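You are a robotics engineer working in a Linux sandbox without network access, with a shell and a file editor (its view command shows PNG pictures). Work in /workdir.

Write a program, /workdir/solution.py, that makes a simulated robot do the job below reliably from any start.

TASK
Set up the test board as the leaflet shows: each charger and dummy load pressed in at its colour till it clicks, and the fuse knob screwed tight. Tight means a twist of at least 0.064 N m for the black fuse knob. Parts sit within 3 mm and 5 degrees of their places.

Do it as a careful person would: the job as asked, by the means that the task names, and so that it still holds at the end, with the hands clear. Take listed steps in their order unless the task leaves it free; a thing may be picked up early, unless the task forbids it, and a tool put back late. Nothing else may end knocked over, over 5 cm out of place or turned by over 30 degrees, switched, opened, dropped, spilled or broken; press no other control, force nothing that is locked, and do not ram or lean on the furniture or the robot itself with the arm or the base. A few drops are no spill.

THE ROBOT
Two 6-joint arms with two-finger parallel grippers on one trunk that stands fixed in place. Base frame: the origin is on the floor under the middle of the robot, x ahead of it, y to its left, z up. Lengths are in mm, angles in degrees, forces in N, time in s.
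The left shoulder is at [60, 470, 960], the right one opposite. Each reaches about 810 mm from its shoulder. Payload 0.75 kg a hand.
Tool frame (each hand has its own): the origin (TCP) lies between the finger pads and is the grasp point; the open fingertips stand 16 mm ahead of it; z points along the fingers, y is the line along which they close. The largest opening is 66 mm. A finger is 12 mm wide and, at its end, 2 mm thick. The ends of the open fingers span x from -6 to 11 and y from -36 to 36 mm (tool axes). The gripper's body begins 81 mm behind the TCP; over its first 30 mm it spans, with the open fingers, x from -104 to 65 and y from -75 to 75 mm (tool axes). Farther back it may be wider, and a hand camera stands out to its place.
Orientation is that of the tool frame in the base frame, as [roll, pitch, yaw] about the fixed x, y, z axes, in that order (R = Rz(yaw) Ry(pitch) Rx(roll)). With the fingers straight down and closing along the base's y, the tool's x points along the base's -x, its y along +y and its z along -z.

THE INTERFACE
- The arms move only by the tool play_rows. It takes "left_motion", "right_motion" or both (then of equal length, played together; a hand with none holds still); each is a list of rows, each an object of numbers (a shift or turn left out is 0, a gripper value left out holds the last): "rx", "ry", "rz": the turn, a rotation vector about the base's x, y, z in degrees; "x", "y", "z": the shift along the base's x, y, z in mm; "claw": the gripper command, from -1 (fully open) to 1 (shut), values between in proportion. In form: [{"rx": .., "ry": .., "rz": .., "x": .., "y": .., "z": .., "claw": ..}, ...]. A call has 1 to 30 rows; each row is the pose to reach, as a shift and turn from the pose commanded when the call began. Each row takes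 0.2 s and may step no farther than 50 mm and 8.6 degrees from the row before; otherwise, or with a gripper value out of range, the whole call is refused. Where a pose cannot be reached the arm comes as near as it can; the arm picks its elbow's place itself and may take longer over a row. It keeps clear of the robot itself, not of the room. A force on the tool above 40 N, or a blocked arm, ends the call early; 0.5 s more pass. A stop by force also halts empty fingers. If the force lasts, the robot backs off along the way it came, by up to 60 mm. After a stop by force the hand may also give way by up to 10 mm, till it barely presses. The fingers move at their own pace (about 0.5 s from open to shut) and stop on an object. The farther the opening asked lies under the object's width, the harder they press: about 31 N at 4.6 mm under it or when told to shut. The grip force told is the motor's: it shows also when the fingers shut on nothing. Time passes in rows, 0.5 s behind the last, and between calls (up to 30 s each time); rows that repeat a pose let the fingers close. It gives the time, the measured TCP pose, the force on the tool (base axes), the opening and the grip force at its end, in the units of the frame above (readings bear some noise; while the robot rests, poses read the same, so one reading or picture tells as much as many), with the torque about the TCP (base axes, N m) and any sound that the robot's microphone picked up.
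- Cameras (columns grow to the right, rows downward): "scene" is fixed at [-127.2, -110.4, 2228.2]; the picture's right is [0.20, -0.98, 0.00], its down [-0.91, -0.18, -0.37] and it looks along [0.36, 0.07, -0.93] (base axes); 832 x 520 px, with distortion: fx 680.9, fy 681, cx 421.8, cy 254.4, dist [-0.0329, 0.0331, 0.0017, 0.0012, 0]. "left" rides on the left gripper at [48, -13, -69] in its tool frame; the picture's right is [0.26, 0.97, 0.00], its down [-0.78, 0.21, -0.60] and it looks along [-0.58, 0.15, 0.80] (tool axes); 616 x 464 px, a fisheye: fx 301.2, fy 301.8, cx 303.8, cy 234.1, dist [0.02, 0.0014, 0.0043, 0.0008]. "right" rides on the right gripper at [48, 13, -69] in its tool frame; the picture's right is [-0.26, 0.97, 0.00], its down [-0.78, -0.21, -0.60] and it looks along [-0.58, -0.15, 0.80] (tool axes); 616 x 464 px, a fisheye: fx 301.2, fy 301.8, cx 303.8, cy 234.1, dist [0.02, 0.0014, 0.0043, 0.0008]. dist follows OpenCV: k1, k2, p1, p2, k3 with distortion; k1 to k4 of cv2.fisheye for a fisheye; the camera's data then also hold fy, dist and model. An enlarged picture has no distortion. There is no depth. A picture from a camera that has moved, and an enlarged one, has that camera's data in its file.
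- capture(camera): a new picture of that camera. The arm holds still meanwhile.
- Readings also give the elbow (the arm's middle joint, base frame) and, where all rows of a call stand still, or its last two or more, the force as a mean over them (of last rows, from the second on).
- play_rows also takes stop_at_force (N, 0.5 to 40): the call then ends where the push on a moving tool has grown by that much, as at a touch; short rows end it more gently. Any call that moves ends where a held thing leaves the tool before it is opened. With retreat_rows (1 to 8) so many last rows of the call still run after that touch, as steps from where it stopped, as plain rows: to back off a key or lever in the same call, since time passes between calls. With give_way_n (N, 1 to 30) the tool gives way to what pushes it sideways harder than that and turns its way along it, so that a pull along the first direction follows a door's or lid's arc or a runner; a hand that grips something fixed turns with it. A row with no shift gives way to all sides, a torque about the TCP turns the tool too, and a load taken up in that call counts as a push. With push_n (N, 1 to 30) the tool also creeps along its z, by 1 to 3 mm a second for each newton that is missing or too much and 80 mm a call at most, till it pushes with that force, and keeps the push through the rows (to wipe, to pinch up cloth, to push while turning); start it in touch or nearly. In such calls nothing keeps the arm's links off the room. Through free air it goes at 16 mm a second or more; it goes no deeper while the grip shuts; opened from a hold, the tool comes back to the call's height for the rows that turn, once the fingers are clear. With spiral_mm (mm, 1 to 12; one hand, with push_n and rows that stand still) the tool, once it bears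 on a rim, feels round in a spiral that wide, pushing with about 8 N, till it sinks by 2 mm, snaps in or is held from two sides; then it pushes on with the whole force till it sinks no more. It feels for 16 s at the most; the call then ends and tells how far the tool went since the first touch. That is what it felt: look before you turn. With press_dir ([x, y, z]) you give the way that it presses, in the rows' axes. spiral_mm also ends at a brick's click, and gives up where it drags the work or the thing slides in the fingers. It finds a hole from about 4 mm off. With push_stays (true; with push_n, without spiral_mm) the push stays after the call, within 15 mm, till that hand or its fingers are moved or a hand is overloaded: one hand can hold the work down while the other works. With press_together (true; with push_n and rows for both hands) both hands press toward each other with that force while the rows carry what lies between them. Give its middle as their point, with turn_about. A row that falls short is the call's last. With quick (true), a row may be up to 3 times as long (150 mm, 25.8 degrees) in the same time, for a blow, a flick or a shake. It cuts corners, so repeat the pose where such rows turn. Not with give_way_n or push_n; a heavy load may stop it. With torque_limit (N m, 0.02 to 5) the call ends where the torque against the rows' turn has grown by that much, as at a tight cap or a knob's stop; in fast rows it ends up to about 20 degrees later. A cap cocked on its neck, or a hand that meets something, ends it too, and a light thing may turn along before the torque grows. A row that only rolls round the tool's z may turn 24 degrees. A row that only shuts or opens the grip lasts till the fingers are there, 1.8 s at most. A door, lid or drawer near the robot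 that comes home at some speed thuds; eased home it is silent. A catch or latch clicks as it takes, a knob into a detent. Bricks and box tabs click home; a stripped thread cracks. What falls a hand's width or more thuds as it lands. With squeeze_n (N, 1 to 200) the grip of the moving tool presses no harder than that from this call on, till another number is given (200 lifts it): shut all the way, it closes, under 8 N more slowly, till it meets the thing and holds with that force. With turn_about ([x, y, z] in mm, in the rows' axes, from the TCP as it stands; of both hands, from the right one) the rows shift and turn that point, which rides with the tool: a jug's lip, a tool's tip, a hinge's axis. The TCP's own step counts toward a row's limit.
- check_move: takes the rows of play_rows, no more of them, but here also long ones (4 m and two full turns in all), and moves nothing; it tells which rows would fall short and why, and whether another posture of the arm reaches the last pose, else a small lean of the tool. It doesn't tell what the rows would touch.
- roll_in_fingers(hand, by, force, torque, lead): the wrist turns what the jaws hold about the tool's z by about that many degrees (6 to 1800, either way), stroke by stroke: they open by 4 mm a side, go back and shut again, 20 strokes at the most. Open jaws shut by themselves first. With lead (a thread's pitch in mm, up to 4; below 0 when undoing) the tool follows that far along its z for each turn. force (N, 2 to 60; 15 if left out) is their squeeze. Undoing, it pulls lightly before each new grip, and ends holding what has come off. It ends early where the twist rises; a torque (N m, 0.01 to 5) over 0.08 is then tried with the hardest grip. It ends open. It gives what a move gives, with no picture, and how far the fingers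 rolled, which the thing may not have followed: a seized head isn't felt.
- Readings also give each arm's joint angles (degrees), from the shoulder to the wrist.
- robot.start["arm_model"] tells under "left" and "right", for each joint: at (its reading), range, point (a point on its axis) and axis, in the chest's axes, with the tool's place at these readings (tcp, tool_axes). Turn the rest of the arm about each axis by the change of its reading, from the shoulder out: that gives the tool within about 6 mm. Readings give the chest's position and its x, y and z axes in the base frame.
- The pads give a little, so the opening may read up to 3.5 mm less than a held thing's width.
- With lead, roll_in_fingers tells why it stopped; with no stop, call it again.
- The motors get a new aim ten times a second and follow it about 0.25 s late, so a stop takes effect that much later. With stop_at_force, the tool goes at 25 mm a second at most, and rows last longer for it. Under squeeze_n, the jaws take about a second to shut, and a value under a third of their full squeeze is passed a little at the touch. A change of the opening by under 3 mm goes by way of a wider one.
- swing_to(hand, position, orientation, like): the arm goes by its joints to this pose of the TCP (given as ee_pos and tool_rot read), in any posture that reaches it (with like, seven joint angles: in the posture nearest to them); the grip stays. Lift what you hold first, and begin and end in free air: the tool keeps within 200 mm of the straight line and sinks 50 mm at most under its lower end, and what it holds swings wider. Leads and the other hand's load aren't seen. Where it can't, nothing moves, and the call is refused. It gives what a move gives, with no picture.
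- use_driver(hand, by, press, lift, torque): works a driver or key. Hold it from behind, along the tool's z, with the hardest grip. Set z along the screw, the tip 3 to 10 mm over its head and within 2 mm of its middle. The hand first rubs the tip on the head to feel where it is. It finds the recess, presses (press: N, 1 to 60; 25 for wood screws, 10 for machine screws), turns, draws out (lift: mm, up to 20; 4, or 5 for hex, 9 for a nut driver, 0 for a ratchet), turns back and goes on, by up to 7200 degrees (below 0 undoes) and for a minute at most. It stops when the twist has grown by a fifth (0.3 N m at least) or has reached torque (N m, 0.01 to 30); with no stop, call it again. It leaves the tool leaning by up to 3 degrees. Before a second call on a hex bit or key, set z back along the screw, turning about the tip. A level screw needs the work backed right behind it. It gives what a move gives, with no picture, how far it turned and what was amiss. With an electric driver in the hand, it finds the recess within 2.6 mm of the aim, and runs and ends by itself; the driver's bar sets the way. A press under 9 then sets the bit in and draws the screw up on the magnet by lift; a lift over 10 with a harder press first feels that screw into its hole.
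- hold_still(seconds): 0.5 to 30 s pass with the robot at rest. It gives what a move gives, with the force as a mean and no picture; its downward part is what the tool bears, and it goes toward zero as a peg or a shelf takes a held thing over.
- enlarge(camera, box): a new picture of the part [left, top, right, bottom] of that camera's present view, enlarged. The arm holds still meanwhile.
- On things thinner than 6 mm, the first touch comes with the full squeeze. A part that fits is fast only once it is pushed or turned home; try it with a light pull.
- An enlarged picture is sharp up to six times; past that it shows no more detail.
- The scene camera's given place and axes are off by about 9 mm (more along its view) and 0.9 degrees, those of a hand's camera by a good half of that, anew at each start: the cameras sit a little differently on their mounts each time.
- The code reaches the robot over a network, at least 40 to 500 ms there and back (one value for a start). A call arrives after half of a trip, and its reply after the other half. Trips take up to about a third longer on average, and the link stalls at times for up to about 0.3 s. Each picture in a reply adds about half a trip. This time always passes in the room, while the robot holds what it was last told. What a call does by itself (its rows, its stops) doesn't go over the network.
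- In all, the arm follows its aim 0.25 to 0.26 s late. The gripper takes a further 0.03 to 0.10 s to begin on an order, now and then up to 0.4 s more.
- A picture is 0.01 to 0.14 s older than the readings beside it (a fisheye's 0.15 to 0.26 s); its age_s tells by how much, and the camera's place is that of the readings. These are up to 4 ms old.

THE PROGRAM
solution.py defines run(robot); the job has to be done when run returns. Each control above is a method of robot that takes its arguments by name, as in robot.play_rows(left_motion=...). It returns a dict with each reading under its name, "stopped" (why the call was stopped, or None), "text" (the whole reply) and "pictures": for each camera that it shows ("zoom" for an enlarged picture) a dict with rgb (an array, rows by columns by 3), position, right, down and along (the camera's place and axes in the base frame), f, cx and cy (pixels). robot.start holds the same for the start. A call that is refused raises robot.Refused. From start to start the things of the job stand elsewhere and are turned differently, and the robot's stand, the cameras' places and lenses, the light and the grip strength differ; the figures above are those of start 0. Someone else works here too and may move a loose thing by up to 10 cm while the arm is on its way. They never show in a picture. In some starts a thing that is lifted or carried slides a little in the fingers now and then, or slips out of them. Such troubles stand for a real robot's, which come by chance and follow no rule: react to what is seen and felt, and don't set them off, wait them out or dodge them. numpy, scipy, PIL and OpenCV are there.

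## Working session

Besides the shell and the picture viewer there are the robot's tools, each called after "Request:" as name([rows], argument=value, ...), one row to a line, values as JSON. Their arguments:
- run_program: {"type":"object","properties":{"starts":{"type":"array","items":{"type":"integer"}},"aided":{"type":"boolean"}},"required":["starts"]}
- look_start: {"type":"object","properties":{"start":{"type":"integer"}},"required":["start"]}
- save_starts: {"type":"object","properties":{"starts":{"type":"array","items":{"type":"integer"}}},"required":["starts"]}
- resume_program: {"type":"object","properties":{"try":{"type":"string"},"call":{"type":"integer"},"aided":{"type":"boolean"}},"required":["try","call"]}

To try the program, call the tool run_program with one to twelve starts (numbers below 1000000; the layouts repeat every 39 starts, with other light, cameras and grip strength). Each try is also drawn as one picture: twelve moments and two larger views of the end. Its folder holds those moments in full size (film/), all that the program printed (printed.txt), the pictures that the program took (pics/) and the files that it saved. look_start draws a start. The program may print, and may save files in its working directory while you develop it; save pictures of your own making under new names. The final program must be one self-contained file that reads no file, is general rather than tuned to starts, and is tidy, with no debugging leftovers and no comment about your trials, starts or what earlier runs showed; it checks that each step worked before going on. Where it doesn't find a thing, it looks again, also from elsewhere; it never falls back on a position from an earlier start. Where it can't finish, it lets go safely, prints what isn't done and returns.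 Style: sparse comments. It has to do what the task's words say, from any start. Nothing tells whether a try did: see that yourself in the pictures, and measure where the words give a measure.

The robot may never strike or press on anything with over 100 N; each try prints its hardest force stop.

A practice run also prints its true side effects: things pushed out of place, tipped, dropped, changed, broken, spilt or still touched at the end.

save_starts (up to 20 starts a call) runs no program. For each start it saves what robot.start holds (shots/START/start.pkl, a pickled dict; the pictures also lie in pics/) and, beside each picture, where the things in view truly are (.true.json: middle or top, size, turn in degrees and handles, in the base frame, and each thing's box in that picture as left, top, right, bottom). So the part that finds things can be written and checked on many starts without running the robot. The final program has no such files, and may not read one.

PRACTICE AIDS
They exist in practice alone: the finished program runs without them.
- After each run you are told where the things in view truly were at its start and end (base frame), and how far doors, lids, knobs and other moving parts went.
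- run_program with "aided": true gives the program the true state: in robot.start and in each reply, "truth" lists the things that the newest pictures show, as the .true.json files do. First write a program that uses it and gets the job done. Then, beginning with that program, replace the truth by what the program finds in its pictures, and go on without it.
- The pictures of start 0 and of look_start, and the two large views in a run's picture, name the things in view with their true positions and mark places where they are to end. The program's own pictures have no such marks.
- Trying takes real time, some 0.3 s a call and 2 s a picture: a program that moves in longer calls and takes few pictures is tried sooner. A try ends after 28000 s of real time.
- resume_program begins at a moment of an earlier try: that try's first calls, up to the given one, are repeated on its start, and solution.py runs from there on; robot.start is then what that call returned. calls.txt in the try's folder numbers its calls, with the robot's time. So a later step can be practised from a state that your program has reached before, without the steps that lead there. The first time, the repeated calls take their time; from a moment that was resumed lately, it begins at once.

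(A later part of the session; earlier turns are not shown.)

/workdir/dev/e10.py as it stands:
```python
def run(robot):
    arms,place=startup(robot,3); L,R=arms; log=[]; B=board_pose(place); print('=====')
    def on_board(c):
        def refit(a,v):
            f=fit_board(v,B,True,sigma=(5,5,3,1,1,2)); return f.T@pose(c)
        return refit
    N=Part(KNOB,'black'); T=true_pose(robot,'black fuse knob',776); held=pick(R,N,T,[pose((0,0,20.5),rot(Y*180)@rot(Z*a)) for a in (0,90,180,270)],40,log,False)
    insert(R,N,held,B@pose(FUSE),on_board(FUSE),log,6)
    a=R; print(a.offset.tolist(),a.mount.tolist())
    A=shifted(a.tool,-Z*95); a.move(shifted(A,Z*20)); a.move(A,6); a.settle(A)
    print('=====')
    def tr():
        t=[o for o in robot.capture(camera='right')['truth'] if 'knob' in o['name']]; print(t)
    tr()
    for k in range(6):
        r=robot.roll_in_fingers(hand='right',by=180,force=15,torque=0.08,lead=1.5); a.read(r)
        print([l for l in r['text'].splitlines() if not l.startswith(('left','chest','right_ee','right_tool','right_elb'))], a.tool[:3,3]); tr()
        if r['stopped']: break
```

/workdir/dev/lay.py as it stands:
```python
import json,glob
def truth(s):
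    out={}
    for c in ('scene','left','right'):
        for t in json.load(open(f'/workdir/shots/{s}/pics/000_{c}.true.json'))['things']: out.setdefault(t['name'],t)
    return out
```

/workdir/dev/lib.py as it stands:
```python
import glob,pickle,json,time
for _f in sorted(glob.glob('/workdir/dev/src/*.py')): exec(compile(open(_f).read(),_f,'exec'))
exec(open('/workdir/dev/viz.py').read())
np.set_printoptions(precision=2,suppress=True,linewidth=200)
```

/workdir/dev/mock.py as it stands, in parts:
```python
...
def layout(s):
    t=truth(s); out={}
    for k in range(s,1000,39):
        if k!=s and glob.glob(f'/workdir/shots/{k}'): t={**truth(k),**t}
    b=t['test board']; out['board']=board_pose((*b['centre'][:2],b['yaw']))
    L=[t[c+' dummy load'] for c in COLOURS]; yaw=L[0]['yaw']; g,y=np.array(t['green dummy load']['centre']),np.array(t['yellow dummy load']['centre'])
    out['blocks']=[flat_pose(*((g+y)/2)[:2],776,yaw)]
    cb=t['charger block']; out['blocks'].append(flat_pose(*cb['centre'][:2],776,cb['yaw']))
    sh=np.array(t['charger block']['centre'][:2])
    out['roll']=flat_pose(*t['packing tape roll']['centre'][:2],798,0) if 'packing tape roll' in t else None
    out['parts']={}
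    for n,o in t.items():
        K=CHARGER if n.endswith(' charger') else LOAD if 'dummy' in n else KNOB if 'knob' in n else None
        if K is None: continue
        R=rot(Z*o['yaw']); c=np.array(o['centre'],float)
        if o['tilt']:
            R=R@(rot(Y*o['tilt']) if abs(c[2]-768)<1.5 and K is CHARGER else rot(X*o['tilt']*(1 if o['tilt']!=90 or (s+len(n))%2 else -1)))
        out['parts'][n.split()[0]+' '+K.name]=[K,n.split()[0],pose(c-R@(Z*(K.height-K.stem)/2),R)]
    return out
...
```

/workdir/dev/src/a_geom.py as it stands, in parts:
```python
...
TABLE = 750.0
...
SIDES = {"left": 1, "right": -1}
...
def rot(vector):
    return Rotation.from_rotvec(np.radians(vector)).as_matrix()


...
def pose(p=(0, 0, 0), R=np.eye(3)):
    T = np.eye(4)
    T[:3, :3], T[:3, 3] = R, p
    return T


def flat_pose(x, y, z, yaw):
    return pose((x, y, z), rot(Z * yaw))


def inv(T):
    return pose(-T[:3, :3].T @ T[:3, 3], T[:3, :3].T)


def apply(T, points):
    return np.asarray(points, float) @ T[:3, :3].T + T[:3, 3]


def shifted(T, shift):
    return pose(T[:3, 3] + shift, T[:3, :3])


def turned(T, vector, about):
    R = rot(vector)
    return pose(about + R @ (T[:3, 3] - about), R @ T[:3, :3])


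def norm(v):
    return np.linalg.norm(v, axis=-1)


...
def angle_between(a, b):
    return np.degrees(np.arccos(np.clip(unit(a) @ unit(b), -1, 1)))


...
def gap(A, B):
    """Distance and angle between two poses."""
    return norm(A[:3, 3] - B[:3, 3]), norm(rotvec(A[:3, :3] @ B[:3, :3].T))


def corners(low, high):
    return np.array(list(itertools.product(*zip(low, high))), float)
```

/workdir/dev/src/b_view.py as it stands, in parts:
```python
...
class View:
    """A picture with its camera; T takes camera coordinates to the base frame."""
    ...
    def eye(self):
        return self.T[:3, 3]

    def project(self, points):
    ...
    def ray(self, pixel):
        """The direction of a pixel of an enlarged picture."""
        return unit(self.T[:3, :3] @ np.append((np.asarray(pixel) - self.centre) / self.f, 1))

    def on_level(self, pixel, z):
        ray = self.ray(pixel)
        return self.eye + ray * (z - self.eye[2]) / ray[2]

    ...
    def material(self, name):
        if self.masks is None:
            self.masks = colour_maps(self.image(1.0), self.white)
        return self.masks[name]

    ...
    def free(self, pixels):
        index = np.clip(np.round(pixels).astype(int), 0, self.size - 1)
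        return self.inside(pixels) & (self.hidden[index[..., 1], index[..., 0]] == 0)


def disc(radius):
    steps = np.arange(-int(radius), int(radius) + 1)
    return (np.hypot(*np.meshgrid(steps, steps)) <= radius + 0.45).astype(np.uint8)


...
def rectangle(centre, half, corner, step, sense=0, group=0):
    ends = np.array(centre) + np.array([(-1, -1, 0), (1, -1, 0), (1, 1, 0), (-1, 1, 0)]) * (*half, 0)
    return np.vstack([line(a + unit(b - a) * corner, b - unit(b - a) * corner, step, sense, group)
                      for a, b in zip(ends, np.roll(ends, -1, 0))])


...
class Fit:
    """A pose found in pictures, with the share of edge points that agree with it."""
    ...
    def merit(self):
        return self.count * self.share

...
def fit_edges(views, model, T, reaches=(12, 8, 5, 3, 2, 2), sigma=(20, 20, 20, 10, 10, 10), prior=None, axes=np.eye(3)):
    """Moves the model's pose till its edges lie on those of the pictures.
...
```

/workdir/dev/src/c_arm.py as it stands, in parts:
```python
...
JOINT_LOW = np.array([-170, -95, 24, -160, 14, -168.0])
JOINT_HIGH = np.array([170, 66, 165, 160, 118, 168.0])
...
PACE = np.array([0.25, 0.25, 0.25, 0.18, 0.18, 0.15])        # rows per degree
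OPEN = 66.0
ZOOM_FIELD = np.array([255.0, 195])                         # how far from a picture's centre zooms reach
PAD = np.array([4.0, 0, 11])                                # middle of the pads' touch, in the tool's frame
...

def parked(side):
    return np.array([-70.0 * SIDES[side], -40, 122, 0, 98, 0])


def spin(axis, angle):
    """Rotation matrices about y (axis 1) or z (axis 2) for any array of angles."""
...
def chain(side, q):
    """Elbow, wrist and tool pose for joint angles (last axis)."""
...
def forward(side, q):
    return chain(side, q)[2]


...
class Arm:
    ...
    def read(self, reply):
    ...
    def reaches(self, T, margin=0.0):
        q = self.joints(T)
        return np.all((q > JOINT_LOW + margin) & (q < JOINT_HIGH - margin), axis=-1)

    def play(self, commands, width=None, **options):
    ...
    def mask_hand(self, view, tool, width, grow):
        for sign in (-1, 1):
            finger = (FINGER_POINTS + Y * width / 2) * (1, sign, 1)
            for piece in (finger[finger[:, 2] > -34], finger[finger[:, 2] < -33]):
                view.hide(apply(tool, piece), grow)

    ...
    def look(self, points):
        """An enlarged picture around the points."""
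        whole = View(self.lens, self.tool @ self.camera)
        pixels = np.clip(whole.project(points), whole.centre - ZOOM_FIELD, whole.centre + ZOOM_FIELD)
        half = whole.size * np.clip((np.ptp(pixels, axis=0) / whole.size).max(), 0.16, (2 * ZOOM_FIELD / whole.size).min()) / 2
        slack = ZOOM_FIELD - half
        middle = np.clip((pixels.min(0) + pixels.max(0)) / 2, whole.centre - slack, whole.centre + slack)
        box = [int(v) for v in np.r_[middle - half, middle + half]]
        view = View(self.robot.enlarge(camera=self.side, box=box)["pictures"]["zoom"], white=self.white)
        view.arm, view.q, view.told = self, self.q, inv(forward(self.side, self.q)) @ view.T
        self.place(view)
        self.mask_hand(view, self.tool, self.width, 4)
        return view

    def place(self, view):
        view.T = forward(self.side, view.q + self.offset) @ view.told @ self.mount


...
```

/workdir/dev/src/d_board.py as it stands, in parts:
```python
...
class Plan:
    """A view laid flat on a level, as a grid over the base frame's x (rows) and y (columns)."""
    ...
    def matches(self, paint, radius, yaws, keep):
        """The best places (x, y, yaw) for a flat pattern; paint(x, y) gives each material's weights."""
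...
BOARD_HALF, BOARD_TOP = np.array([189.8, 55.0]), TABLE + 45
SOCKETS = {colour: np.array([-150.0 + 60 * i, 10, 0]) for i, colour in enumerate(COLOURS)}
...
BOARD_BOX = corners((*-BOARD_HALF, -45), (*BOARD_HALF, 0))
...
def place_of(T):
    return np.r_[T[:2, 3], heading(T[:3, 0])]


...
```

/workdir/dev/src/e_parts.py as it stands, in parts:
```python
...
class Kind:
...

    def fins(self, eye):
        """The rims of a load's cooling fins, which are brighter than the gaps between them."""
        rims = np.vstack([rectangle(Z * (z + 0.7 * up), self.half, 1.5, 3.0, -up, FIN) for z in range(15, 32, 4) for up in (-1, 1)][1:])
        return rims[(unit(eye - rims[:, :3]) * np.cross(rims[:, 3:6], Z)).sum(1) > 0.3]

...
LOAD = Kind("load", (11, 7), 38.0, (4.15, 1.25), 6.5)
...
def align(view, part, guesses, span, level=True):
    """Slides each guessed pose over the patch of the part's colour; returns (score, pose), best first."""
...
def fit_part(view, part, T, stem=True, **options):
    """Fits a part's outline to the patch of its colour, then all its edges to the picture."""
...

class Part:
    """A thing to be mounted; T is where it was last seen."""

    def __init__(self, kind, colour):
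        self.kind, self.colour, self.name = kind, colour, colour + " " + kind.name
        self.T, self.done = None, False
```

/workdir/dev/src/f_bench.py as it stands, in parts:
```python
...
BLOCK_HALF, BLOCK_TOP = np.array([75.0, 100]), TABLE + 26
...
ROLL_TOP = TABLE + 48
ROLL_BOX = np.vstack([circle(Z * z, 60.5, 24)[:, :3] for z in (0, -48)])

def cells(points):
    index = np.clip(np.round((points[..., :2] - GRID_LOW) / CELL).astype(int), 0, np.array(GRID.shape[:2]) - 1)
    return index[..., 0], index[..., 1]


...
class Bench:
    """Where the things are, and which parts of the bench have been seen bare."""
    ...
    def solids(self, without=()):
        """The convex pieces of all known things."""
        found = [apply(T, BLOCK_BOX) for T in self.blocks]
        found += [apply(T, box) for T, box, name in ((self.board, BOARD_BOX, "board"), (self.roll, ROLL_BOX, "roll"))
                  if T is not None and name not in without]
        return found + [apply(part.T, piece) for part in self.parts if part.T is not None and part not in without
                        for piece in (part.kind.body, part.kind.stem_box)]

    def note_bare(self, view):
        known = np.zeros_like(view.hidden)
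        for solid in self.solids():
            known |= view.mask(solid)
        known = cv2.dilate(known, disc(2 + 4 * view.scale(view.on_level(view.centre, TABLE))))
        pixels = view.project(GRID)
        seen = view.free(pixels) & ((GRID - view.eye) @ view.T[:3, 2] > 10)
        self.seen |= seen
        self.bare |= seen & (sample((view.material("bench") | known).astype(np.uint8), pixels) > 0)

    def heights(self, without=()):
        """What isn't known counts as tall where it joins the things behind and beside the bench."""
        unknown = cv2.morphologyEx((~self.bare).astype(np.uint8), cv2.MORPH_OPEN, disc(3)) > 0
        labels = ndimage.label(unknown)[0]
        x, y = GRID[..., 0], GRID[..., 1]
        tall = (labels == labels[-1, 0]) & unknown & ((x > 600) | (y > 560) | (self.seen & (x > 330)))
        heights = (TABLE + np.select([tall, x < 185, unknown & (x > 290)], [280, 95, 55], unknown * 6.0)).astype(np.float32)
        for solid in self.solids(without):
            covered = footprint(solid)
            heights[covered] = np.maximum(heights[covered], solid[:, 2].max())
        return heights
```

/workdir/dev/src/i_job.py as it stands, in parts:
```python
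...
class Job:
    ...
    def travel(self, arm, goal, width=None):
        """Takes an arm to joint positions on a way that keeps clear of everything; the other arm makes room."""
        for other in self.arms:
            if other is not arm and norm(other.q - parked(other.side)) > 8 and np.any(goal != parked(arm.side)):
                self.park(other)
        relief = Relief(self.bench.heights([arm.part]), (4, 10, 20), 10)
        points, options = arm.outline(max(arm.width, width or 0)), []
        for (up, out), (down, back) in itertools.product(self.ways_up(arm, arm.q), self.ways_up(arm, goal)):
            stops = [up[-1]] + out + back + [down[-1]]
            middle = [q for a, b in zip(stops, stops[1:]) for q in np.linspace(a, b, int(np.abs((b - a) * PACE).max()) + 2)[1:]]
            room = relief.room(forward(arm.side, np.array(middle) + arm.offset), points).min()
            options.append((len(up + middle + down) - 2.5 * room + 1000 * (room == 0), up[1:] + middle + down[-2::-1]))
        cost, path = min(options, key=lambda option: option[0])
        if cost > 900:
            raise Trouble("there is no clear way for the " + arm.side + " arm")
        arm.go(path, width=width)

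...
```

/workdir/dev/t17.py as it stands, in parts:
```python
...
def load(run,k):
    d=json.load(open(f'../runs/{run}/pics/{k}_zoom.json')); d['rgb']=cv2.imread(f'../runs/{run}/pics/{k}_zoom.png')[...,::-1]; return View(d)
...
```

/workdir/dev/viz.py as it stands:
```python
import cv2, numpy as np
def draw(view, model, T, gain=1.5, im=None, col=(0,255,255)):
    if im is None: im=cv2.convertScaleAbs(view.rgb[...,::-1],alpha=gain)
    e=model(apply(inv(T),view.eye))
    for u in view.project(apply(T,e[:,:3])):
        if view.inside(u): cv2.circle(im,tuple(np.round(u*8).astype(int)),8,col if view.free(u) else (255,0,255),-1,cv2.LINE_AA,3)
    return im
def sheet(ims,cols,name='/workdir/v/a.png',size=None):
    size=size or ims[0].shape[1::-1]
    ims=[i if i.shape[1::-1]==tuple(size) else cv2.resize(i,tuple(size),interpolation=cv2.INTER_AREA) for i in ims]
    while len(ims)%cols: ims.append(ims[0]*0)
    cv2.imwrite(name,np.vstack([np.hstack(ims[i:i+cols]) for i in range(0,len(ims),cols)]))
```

```bash
cd /workdir/dev
python3 - <<'E'
import re
s=open('src/c_arm.py').read()
s=s.replace('''def parked(side):
    return np.array([-70.0 * SIDES[side], -40, 122, 0, 98, 0])


''','').replace('OPEN = 66.0\n','PARKED = np.array([0.0, -40, 122, 0, 98, 0])\nOPEN = 66.0\n')
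open('src/c_arm.py','w').write(s)
s=open('src/i_job.py').read()
s=s.replace('parked(other.side)','PARKED').replace('parked(arm.side)','PARKED')
open('src/i_job.py','w').write(s)
E
cat > ds.py <<'E'
def unstrip(d):
    v=View(d,white=d['white']); v.hidden=d['hidden']; return v
def dataset(path):
    L=pickle.load(open(path+'/log.pkl','rb')); L['views']=[unstrip(d) for d in L['views']]; L['cviews']=[unstrip(s[1]) for s in L['sight']]; return L
E
python3 - <<'E'
exec(open('lib.py').read()); exec(open('ds.py').read())
print(forward('left',PARKED)[:3,3],chain('left',PARKED)[0])
L=dataset('../runs/022_start44')
sheet([cv2.convertScaleAbs(v.rgb[...,::-1],alpha=1.3) for v in L['views']],2)
for v in L['views']: print(v.eye,v.T[:3,2],v.white,v.f,v.size)
E
```

```text
[ 210.21  470.   1070.33] [ -86.87  470.   1228.28]
[ 350.56  170.95 1255.11] [ 0.51  0.23 -0.83] [-0.04  0.07  4.93] [391.8 391.8] [616 616]
[ 375.16  390.86 1243.21] [ 0.46  0.27 -0.84] [-0.04  0.07  4.93] [391. 391.] [616 616]
[ 331.89 -150.62 1281.  ] [ 0.44  0.01 -0.9 ] [-0.11  0.1   4.65] [392.1 392.1] [616 616]
[ 347.16 -278.15 1278.98] [ 0.43 -0.29 -0.85] [-0.11  0.1   4.65] [428.3 428.3] [616 616]
```

View /workdir/v/a.png

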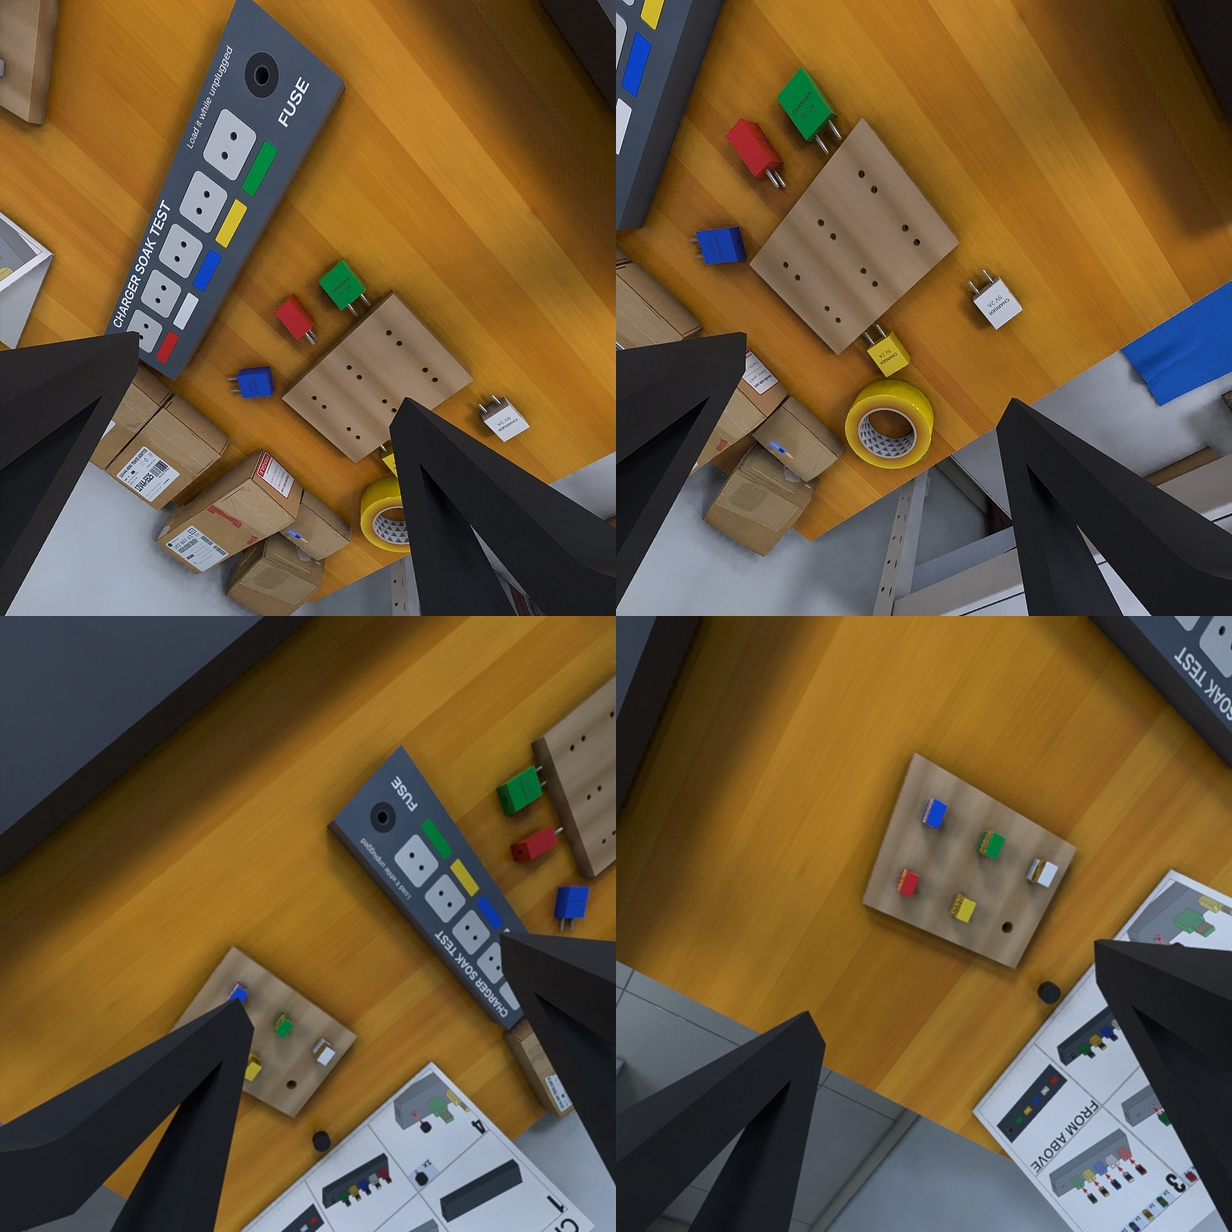

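```bash
cd /workdir/dev; cat >> viz.py <<'E'
LEG=dict(bench=(30,90,140),block=(150,170,200),grey=(110,80,60),white=(255,255,255),black=(200,0,200),red=(0,0,255),green=(0,255,0),blue=(255,0,0),yellow=(0,255,255))
def maskpic(v):
    im=np.zeros_like(v.rgb)
    for n,c in LEG.items(): im[v.material(n)]=c
    im[v.hidden>0]//=3
    return im
E
python3 - <<'E'
exec(open('lib.py').read()); exec(open('ds.py').read())
ims=[]
for s in (41,43,44):
    L=dataset(f'../runs/022_start{s}')
    ims+=[maskpic(v) for v in L['views']]; print([tuple(v.size) for v in L['cviews']][:3],L['views'][0].white,L['views'][3].white)
sheet(ims,4,size=(400,400))
E
```

```text
[(np.int64(616), np.int64(616)), (np.int64(616), np.int64(616)), (np.int64(616), np.int64(616))] [-0.09  0.08  4.8 ] [-0.13  0.09  4.86]
[(np.int64(616), np.int64(616)), (np.int64(616), np.int64(616)), (np.int64(616), np.int64(616))] [-0.16  0.12  4.87] [-0.16  0.11  4.66]
[(np.int64(616), np.int64(616)), (np.int64(616), np.int64(616)), (np.int64(616), np.int64(616))] [-0.04  0.07  4.93] [-0.11  0.1   4.65]
```

View /workdir/v/a.png

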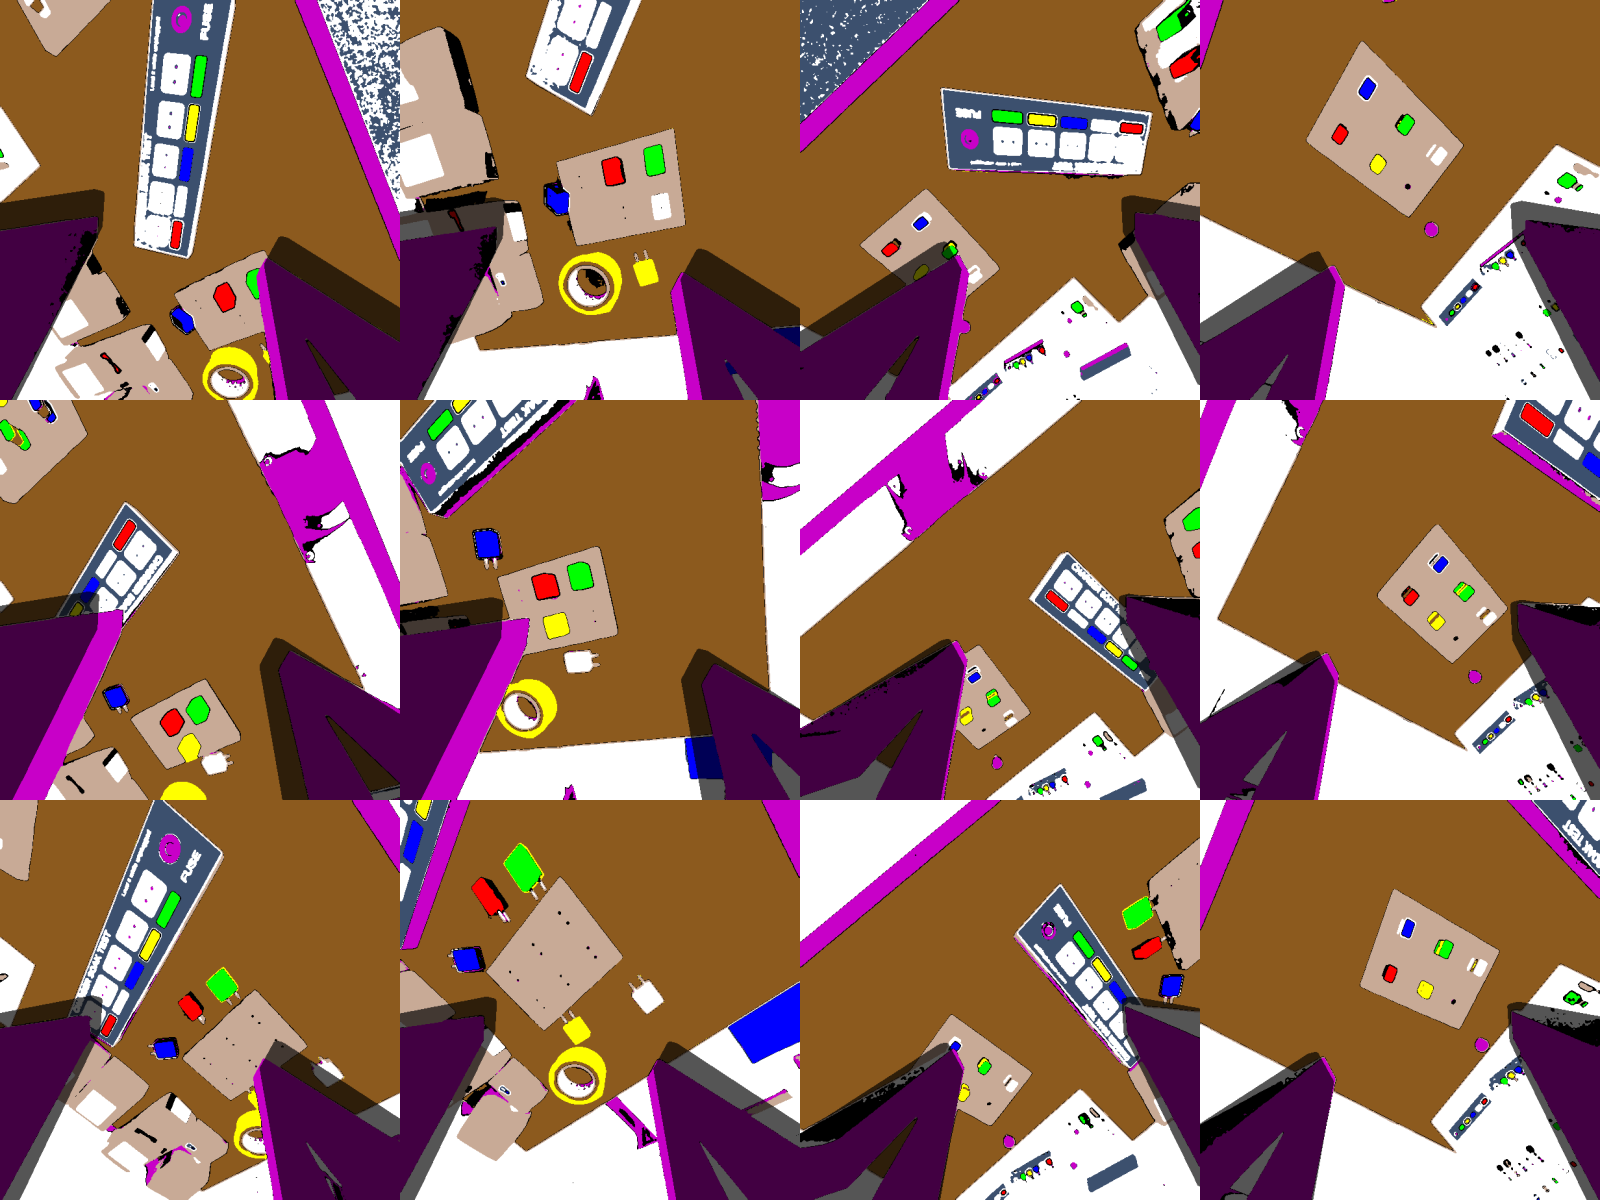

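```bash
cd /workdir/dev; python3 - <<'E'
s=open('src/c_arm.py').read()
s=s.replace('''        view.arm, view.q, view.told = self, self.q, inv(forward(self.side, self.q)) @ view.T
        self.place(view)
        self.mask_hand(view, self.tool, self.width, 4)
        return view

    def place(self, view):
        view.T = forward(self.side, view.q + self.offset) @ view.told @ self.mount
''','''        view.arm, view.q, view.width, view.told = self, self.q, self.width, inv(forward(self.side, self.q)) @ view.T
        self.place(view)
        return view

    def place(self, view):
        """Gives a view its camera's place as it is known now, and hides the fingers in it."""
        tool = forward(self.side, view.q + self.offset)
        view.T, view.hidden = tool @ view.told @ self.mount, np.zeros_like(view.hidden)
        self.mask_hand(view, tool, view.width, 4)
''')
s=s.replace('''        return np.all((q > JOINT_LOW + margin) & (q < JOINT_HIGH - margin), axis=-1)
''','''        tucked = np.abs(chain(self.side, q)[0][..., 1]) < 545
        return np.all((q > JOINT_LOW + margin) & (q < JOINT_HIGH - margin), axis=-1) & tucked
''')
s=s.replace('''        half = whole.size * np.clip((np.ptp(pixels, axis=0) / whole.size).max(), 0.16, (2 * ZOOM_FIELD / whole.size).min()) / 2
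''','''        half = np.clip(np.ptp(pixels, axis=0).max() / 2, 50, ZOOM_FIELD)
''')
open('src/c_arm.py','w').write(s)

s=open('src/e_parts.py').read()
s=s.replace('''    def fins(self, eye):''','''    def rests(self, level, holes):
        """The poses in which the part may rest on a level, one list for each way of resting."""
        lying = [rot(X * tilt) for tilt in (90, 58, 74, 106, 122)] + [rot(Y * 90)] * (self.name != "knob")
        upright = [0] if self.name == "knob" else range(0, 180, 15)
        ways = [(R, -(self.hull @ R[2]).min(), range(0, 360, 15)) for R in lying]
        ways += [(np.eye(3), self.stem, upright), (rot(X * 180), self.height, upright)] + [(np.eye(3), 0, upright)] * holes
        return [[pose(Z * (level + rise), spin(2, yaw) @ R) for yaw in yaws] for R, rise, yaws in ways]

    def fins(self, eye):''')
s=s.replace('''class Part:''','''def recognise(view, part, pixel, levels):
    """The best (score, fit) for a part that shows around a pixel and rests on one of the levels."""
    kind, ranked = part.kind, []
    for level, holes in levels:
        for guesses in kind.rests(level, holes):
            middles = [apply(T, kind.middle) for T in guesses]
            spot = view.on_level(pixel, middles[0][2])
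            ranked.append(align(view, part, [shifted(T, spot - m) for T, m in zip(guesses, middles)], 16))
    best, found = max(way[0][0] for way in ranked), [(0, None)]
    for way in [way for way in ranked if way[0][0] > max(best - 0.1, 0.4)]:
        T = way[0][1]
        square = np.abs(T[2, :3]).max() > 0.99
        sunk = T[2, 2] > 0.99 and any(abs(T[2, 3] - level) < 1 for level, _ in levels)
        twins = [T] + [turned(T, Z * 180, apply(T, kind.middle))] * int(abs(T[2, 2]) < 0.99)
        for twin in twins:
            sigma = (10, 10, 0.7, 1, 1, 15) if square else (10, 10, 4, 6, 6, 15)
            fit = fit_part(view, part, twin, not sunk, sigma=sigma)
            fit.sunk = sunk
            found.append((fit.share + align(view, part, [fit.T], 2)[0][0] - 0.08 * (not square), fit))
    return max(found, key=lambda item: item[0])


class Part:''')
open('src/e_parts.py','w').write(s)

s=open('src/f_bench.py').read()
s=s.replace('''def cells(points):''','''def paint_block(x, y):
    inner = (np.abs(x) < BLOCK_HALF[0]) & (np.abs(y) < BLOCK_HALF[1])
    ring = (np.abs(x) < BLOCK_HALF[0] + 24) & (np.abs(y) < BLOCK_HALF[1] + 24) & ~inner
    return {"block": inner / inner.sum() - ring / ring.sum(), "bench": (ring / ring.sum() - inner / inner.sum()) / 2}


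def paint_roll(x, y):
    ring = np.abs(np.hypot(x, y) - 52) < 8
    rest = (np.hypot(x, y) < 76) & ~ring
    return {"yellow": ring / ring.sum() - rest / rest.sum() / 2}


def cells(points):''')
s=s.replace('''    def note_bare(self, view):''','''    def find_blocks(self, views):
        edges, fits = rectangle((0, 0, 0), BLOCK_HALF, 4, 5), []
        for view in views:
            for place, score in Plan(view, BLOCK_TOP, (150, -600), (900, 700), 5.0).matches(paint_block, 160, np.arange(0, 180, 5.0), 3):
                if score > 0.6:
                    T = flat_pose(place[0], place[1], BLOCK_TOP, place[2])
                    fits.append(fit_edges([view], lambda eye: edges, T, (12, 8, 5, 3, 2), (15, 15, 0.5, 0.3, 0.3, 6)))
        found = []
        for T in [fit.T for fit in sorted(fits, key=Fit.merit, reverse=True) if fit.merit() > 0.4 * len(edges)] + self.blocks:
            if all(gap(T, other)[0] > 150 for other in found):
                found.append(T)
        self.blocks = found[:2]

    def find_roll(self, views):
        found = [Plan(view, ROLL_TOP, (150, -600), (900, 800), 3.0).matches(paint_roll, 78, np.zeros(1), 1)[0] for view in views]
        place, score = max(found, key=lambda item: item[1])
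        if score > 0.45:
            self.roll = flat_pose(place[0], place[1], ROLL_TOP, 0)

    def levels(self, view, pixel):
        """The levels on which something that shows at a pixel may rest, and whether they have holes."""
        found, covered = [], False
        for T, half in [(T, BLOCK_HALF) for T in self.blocks] + [(self.board, BOARD_HALF)]:
            outside = (np.abs(apply(inv(T), view.on_level(pixel, T[2, 3] + 20))[:2]) - half).max()
            found += [(T[2, 3], True)] * int(outside < 8)
            covered |= outside < -25
        return found + [(TABLE, False)] * int(not covered)

    def patches(self, view, colour):
        """The middles of the patches of a colour that could be parts on the bench."""
        mask = cv2.morphologyEx((view.material(colour) & (view.hidden == 0)).astype(np.uint8), cv2.MORPH_OPEN, disc(1.5))
        ground = view.material("bench").copy()
        for solid in self.solids():
            ground |= view.mask(solid) > 0
        count, labels, stats, middles = cv2.connectedComponentsWithStats(mask)
        for k in range(1, count):
            scale = view.scale(view.on_level(middles[k], TABLE + 25))
            if 90 < stats[k, cv2.CC_STAT_AREA] / scale ** 2 < 6000 and view.ray(middles[k])[2] < -0.4:
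                distance = cv2.distanceTransform((labels != k).astype(np.uint8), cv2.DIST_L2, 3) / scale
                ring = (distance > 5) & (distance < 14)
                if ground[ring].sum() > 0.45 * (ground | (view.hidden == 0))[ring].sum():
                    yield middles[k]

    def uncluttered(self, view):
        """The same view without the colours of the board, the tape roll and the parts already mounted."""
        view = copy.copy(view)
        view.material("bench")
        board = view.mask(apply(self.board, BOARD_BOX * 1.02)) > 0
        print_ = sum(view.mask(apply(self.board, corners(s - (27, 46, 0), s + (27, -26, 0)))) for s in SOCKETS.values()) > 0
        view.masks = {name: mask & ~(board if name in ("white", "black") else print_) for name, mask in view.masks.items()}
        if self.roll is not None:
            for name in ("yellow", "white", "black"):
                view.masks[name] &= view.mask(apply(self.roll, ROLL_BOX * 1.04)) == 0
        for part in self.parts:
            if part.done:
                view.masks[part.colour] &= view.mask(apply(part.T, part.kind.body * 1.15)) == 0
        return view

    def find_parts(self, views, parts):
        """Looks for the parts in the views, and returns those that were found."""
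        sightings = []
        for view in map(self.uncluttered, views):
            for part in parts:
                for pixel in self.patches(view, part.colour):
                    score, fit = recognise(view, part, pixel, self.levels(view, pixel))
                    if score > 1.2:
                        shown = view.free(view.project(apply(fit.T, part.kind.shell))).mean()
                        sightings.append((score + shown + 0.3 * np.log(view.scale(fit.T[:3, 3])), part, fit))
        found = []
        for _, part, fit in sorted(sightings, key=lambda sighting: -sighting[0]):
            if part not in found and all(other.colour != part.colour or gap(other.T, fit.T)[0] > 30 for other in found):
                part.T, part.sunk, part.last = fit.T, fit.sunk, (_, fit.share)
                found.append(part)
        return found

    def note_bare(self, view):''')
s=s.replace('''        heights = (TABLE + np.select([tall, x < 185, unknown & (x > 290)], [280, 95, 55], unknown * 6.0)).astype(np.float32)''',
'''        rise = np.select([tall & (y > 600), tall, x < 185, unknown & (x > 290)], [2000, 280, 95, 55], unknown * 6.0)
        heights = (TABLE + rise).astype(np.float32)''')
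open('src/f_bench.py','w').write(s)
E
cat >> ds.py <<'E'
exec(open('lay.py').read())
def report(b,s):
    t=truth(s%39)
    for P in b.parts:
        o=t.get(P.name) or t.get(P.colour+' dummy load' if P.kind is LOAD else 'black fuse knob')
        if P.T is None: print('  ',P.name,'MISSING'); continue
        c=apply(P.T,Z*(P.kind.height-P.kind.stem)/2); d=c-o['centre']; tilt=angle_between(P.T[:3,2],Z)
        bad=norm(d)>4.5 or abs(tilt-o['tilt'])>10
        if bad or VERB: print('  ',P.name,d,round(tilt),o['tilt'],np.array(getattr(P,'last',0)),'BAD'*bad)
VERB=0
E
cat > t30.py <<'E'
exec(open('lib.py').read()); exec(open('ds.py').read())
import sys
ims=[]; VERB=1
for s in (41,43,44):
    L=dataset(f'../runs/022_start{s}'); V=L['views']; b=Bench(); b.board=L['board']; t=time.time()
    for v in V: v.hidden|=cv2.dilate(cv2.morphologyEx(v.material('black').astype(np.uint8),cv2.MORPH_OPEN,disc(14)),disc(4))
    b.find_blocks(V); b.find_roll(V); print(s,[place_of(T) for T in b.blocks],b.roll is not None and b.roll[:2,3],time.time()-t)
    b.find_parts(V,b.parts); print(time.time()-t); report(b,s)
    for v in V[1::2]:
        im=None
        for P in b.parts:
            if P.T is not None: im=draw(v,lambda e:P.kind.edges(e,not P.sunk),P.T,1.3,im)
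        ims.append(im)
sheet(ims,3,size=(530,530))
E
python3 t30.py
```

```text
41 [array([ 421.13, -276.93,   87.68]), array([461.93, 349.2 ,  90.03])] [552. 501.] 1.5910677909851074
62.92456316947937Traceback (most recent call last):
  File "/workdir/dev/t30.py", line 8, in <module>
    b.find_parts(V,b.parts); print(time.time()-t); report(b,s)
                                                   ~~~~~~^^^^^
  File "<string>", line 13, in report
TypeError: can't multiply sequence by non-int of type 'numpy.bool'
```

```bash
cd /workdir/dev; sed -i "s/'BAD'\*bad/'BAD'*int(bad)/" ds.py; python3 t30.py
```

```text
41 [array([ 421.13, -276.93,   87.68]), array([461.93, 349.2 ,  90.03])] [552. 501.] 2.0506391525268555
58.90486216545105
   red charger [ 2.31 -0.33  0.25] 0 0 [2.7  0.93] 
   white charger [ 1.33 -0.96 19.13] 1 0 [2.84 0.96] BAD
   blue charger [ 3.77  0.61 -1.23] 55 56 [2.34 0.96] 
   yellow charger [1.5  0.85 1.76] 75 90 [2.74 1.  ] BAD
   green charger [ 2.09 -1.32  0.13] 0 0 [2.71 0.84] 
   red load [ 2.3  -2.95  6.17] 1 0 [2.77 1.  ] BAD
   white load [ 0.71 -2.77  6.15] 1 0 [2.85 1.  ] BAD
   blue load [ 2.93 -1.28 -0.36] 2 0 [2.7  0.94] 
   yellow load [ 1.02 -2.48  6.17] 1 0 [2.74 1.  ] BAD
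   green load [ 3.79 -1.79 -0.37] 2 0 [2.62 0.8 ] 
   black knob [13.49 -0.59 -6.  ] 90 0 [2.16 0.5 ] BAD
43 [array([604.5 , 335.56,  90.57]), array([ 543.16, -297.69,   84.06])] [732. 528.] 1.416532278060913
74.74991178512573
   red charger [ 5.72 -7.93  1.17] 1 0 [2.79 0.95] BAD
   white charger [ 5.14 -5.06  0.12] 90 90 [2.6 0.9] BAD
   blue charger [ 5.44 -9.08  0.48] 89 90 [2.64 0.97] BAD
   yellow charger [-1.4  -8.33 19.72] 2 0 [2.82 0.96] BAD
   green charger [ 3.76 -6.68  0.86] 0 0 [2.78 0.96] BAD
   red load [-2.73 -7.43 -0.55] 1 0 [2.66 1.  ] BAD
   white load [-2.34 -8.8  -0.54] 1 0 [2.53 0.73] BAD
   blue load [-1.87 -7.97 -0.52] 0 0 [2.39 0.89] BAD
   yellow load [-2.79 -8.08 -0.55] 1 0 [2.53 0.76] BAD
   green load [  8.62 -23.77 -19.64] 1 0 [2.56 0.78] BAD
   black knob [  9.2  -12.61  -0.5 ] 180 0 [2.28 0.66] BAD
44 [array([514.61, 345.44,  89.5 ]), array([ 477.29, -244.97,  102.31])] [636. 540.] 1.999338150024414
59.833319425582886
   red charger [ 2.87 -3.11 -0.36] 91 90 [2.58 0.95] 
   white charger [ 5.63 -4.    0.07] 90 90 [2.77 0.96] BAD
   blue charger [ 4.06 -5.5   3.8 ] 53 90 [2.58 0.86] BAD
   yellow charger [ 6.68 -3.36 -2.48] 83 90 [2.72 0.98] BAD
   green charger [ 3.56 -2.81 -0.6 ] 92 90 [2.74 0.88] BAD
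   red load [ 0.13 -2.6  -0.27] 2 0 [2.72 1.  ] 
   white load [-3.04 -4.29  6.26] 1 0 [2.57 0.75] BAD
   blue load [ 0.25 -0.45 -0.3 ] 3 0 [2.53 0.91] 
   yellow load [-1.26 -3.24 -0.21] 1 0 [2.67 1.  ] 
   green load [-2.97 -4.15  6.25] 1 0 [2.59 0.83] BAD
   black knob [ 10.39 -11.14  -6.  ] 90 0 [2.16 0.5 ] BAD
```

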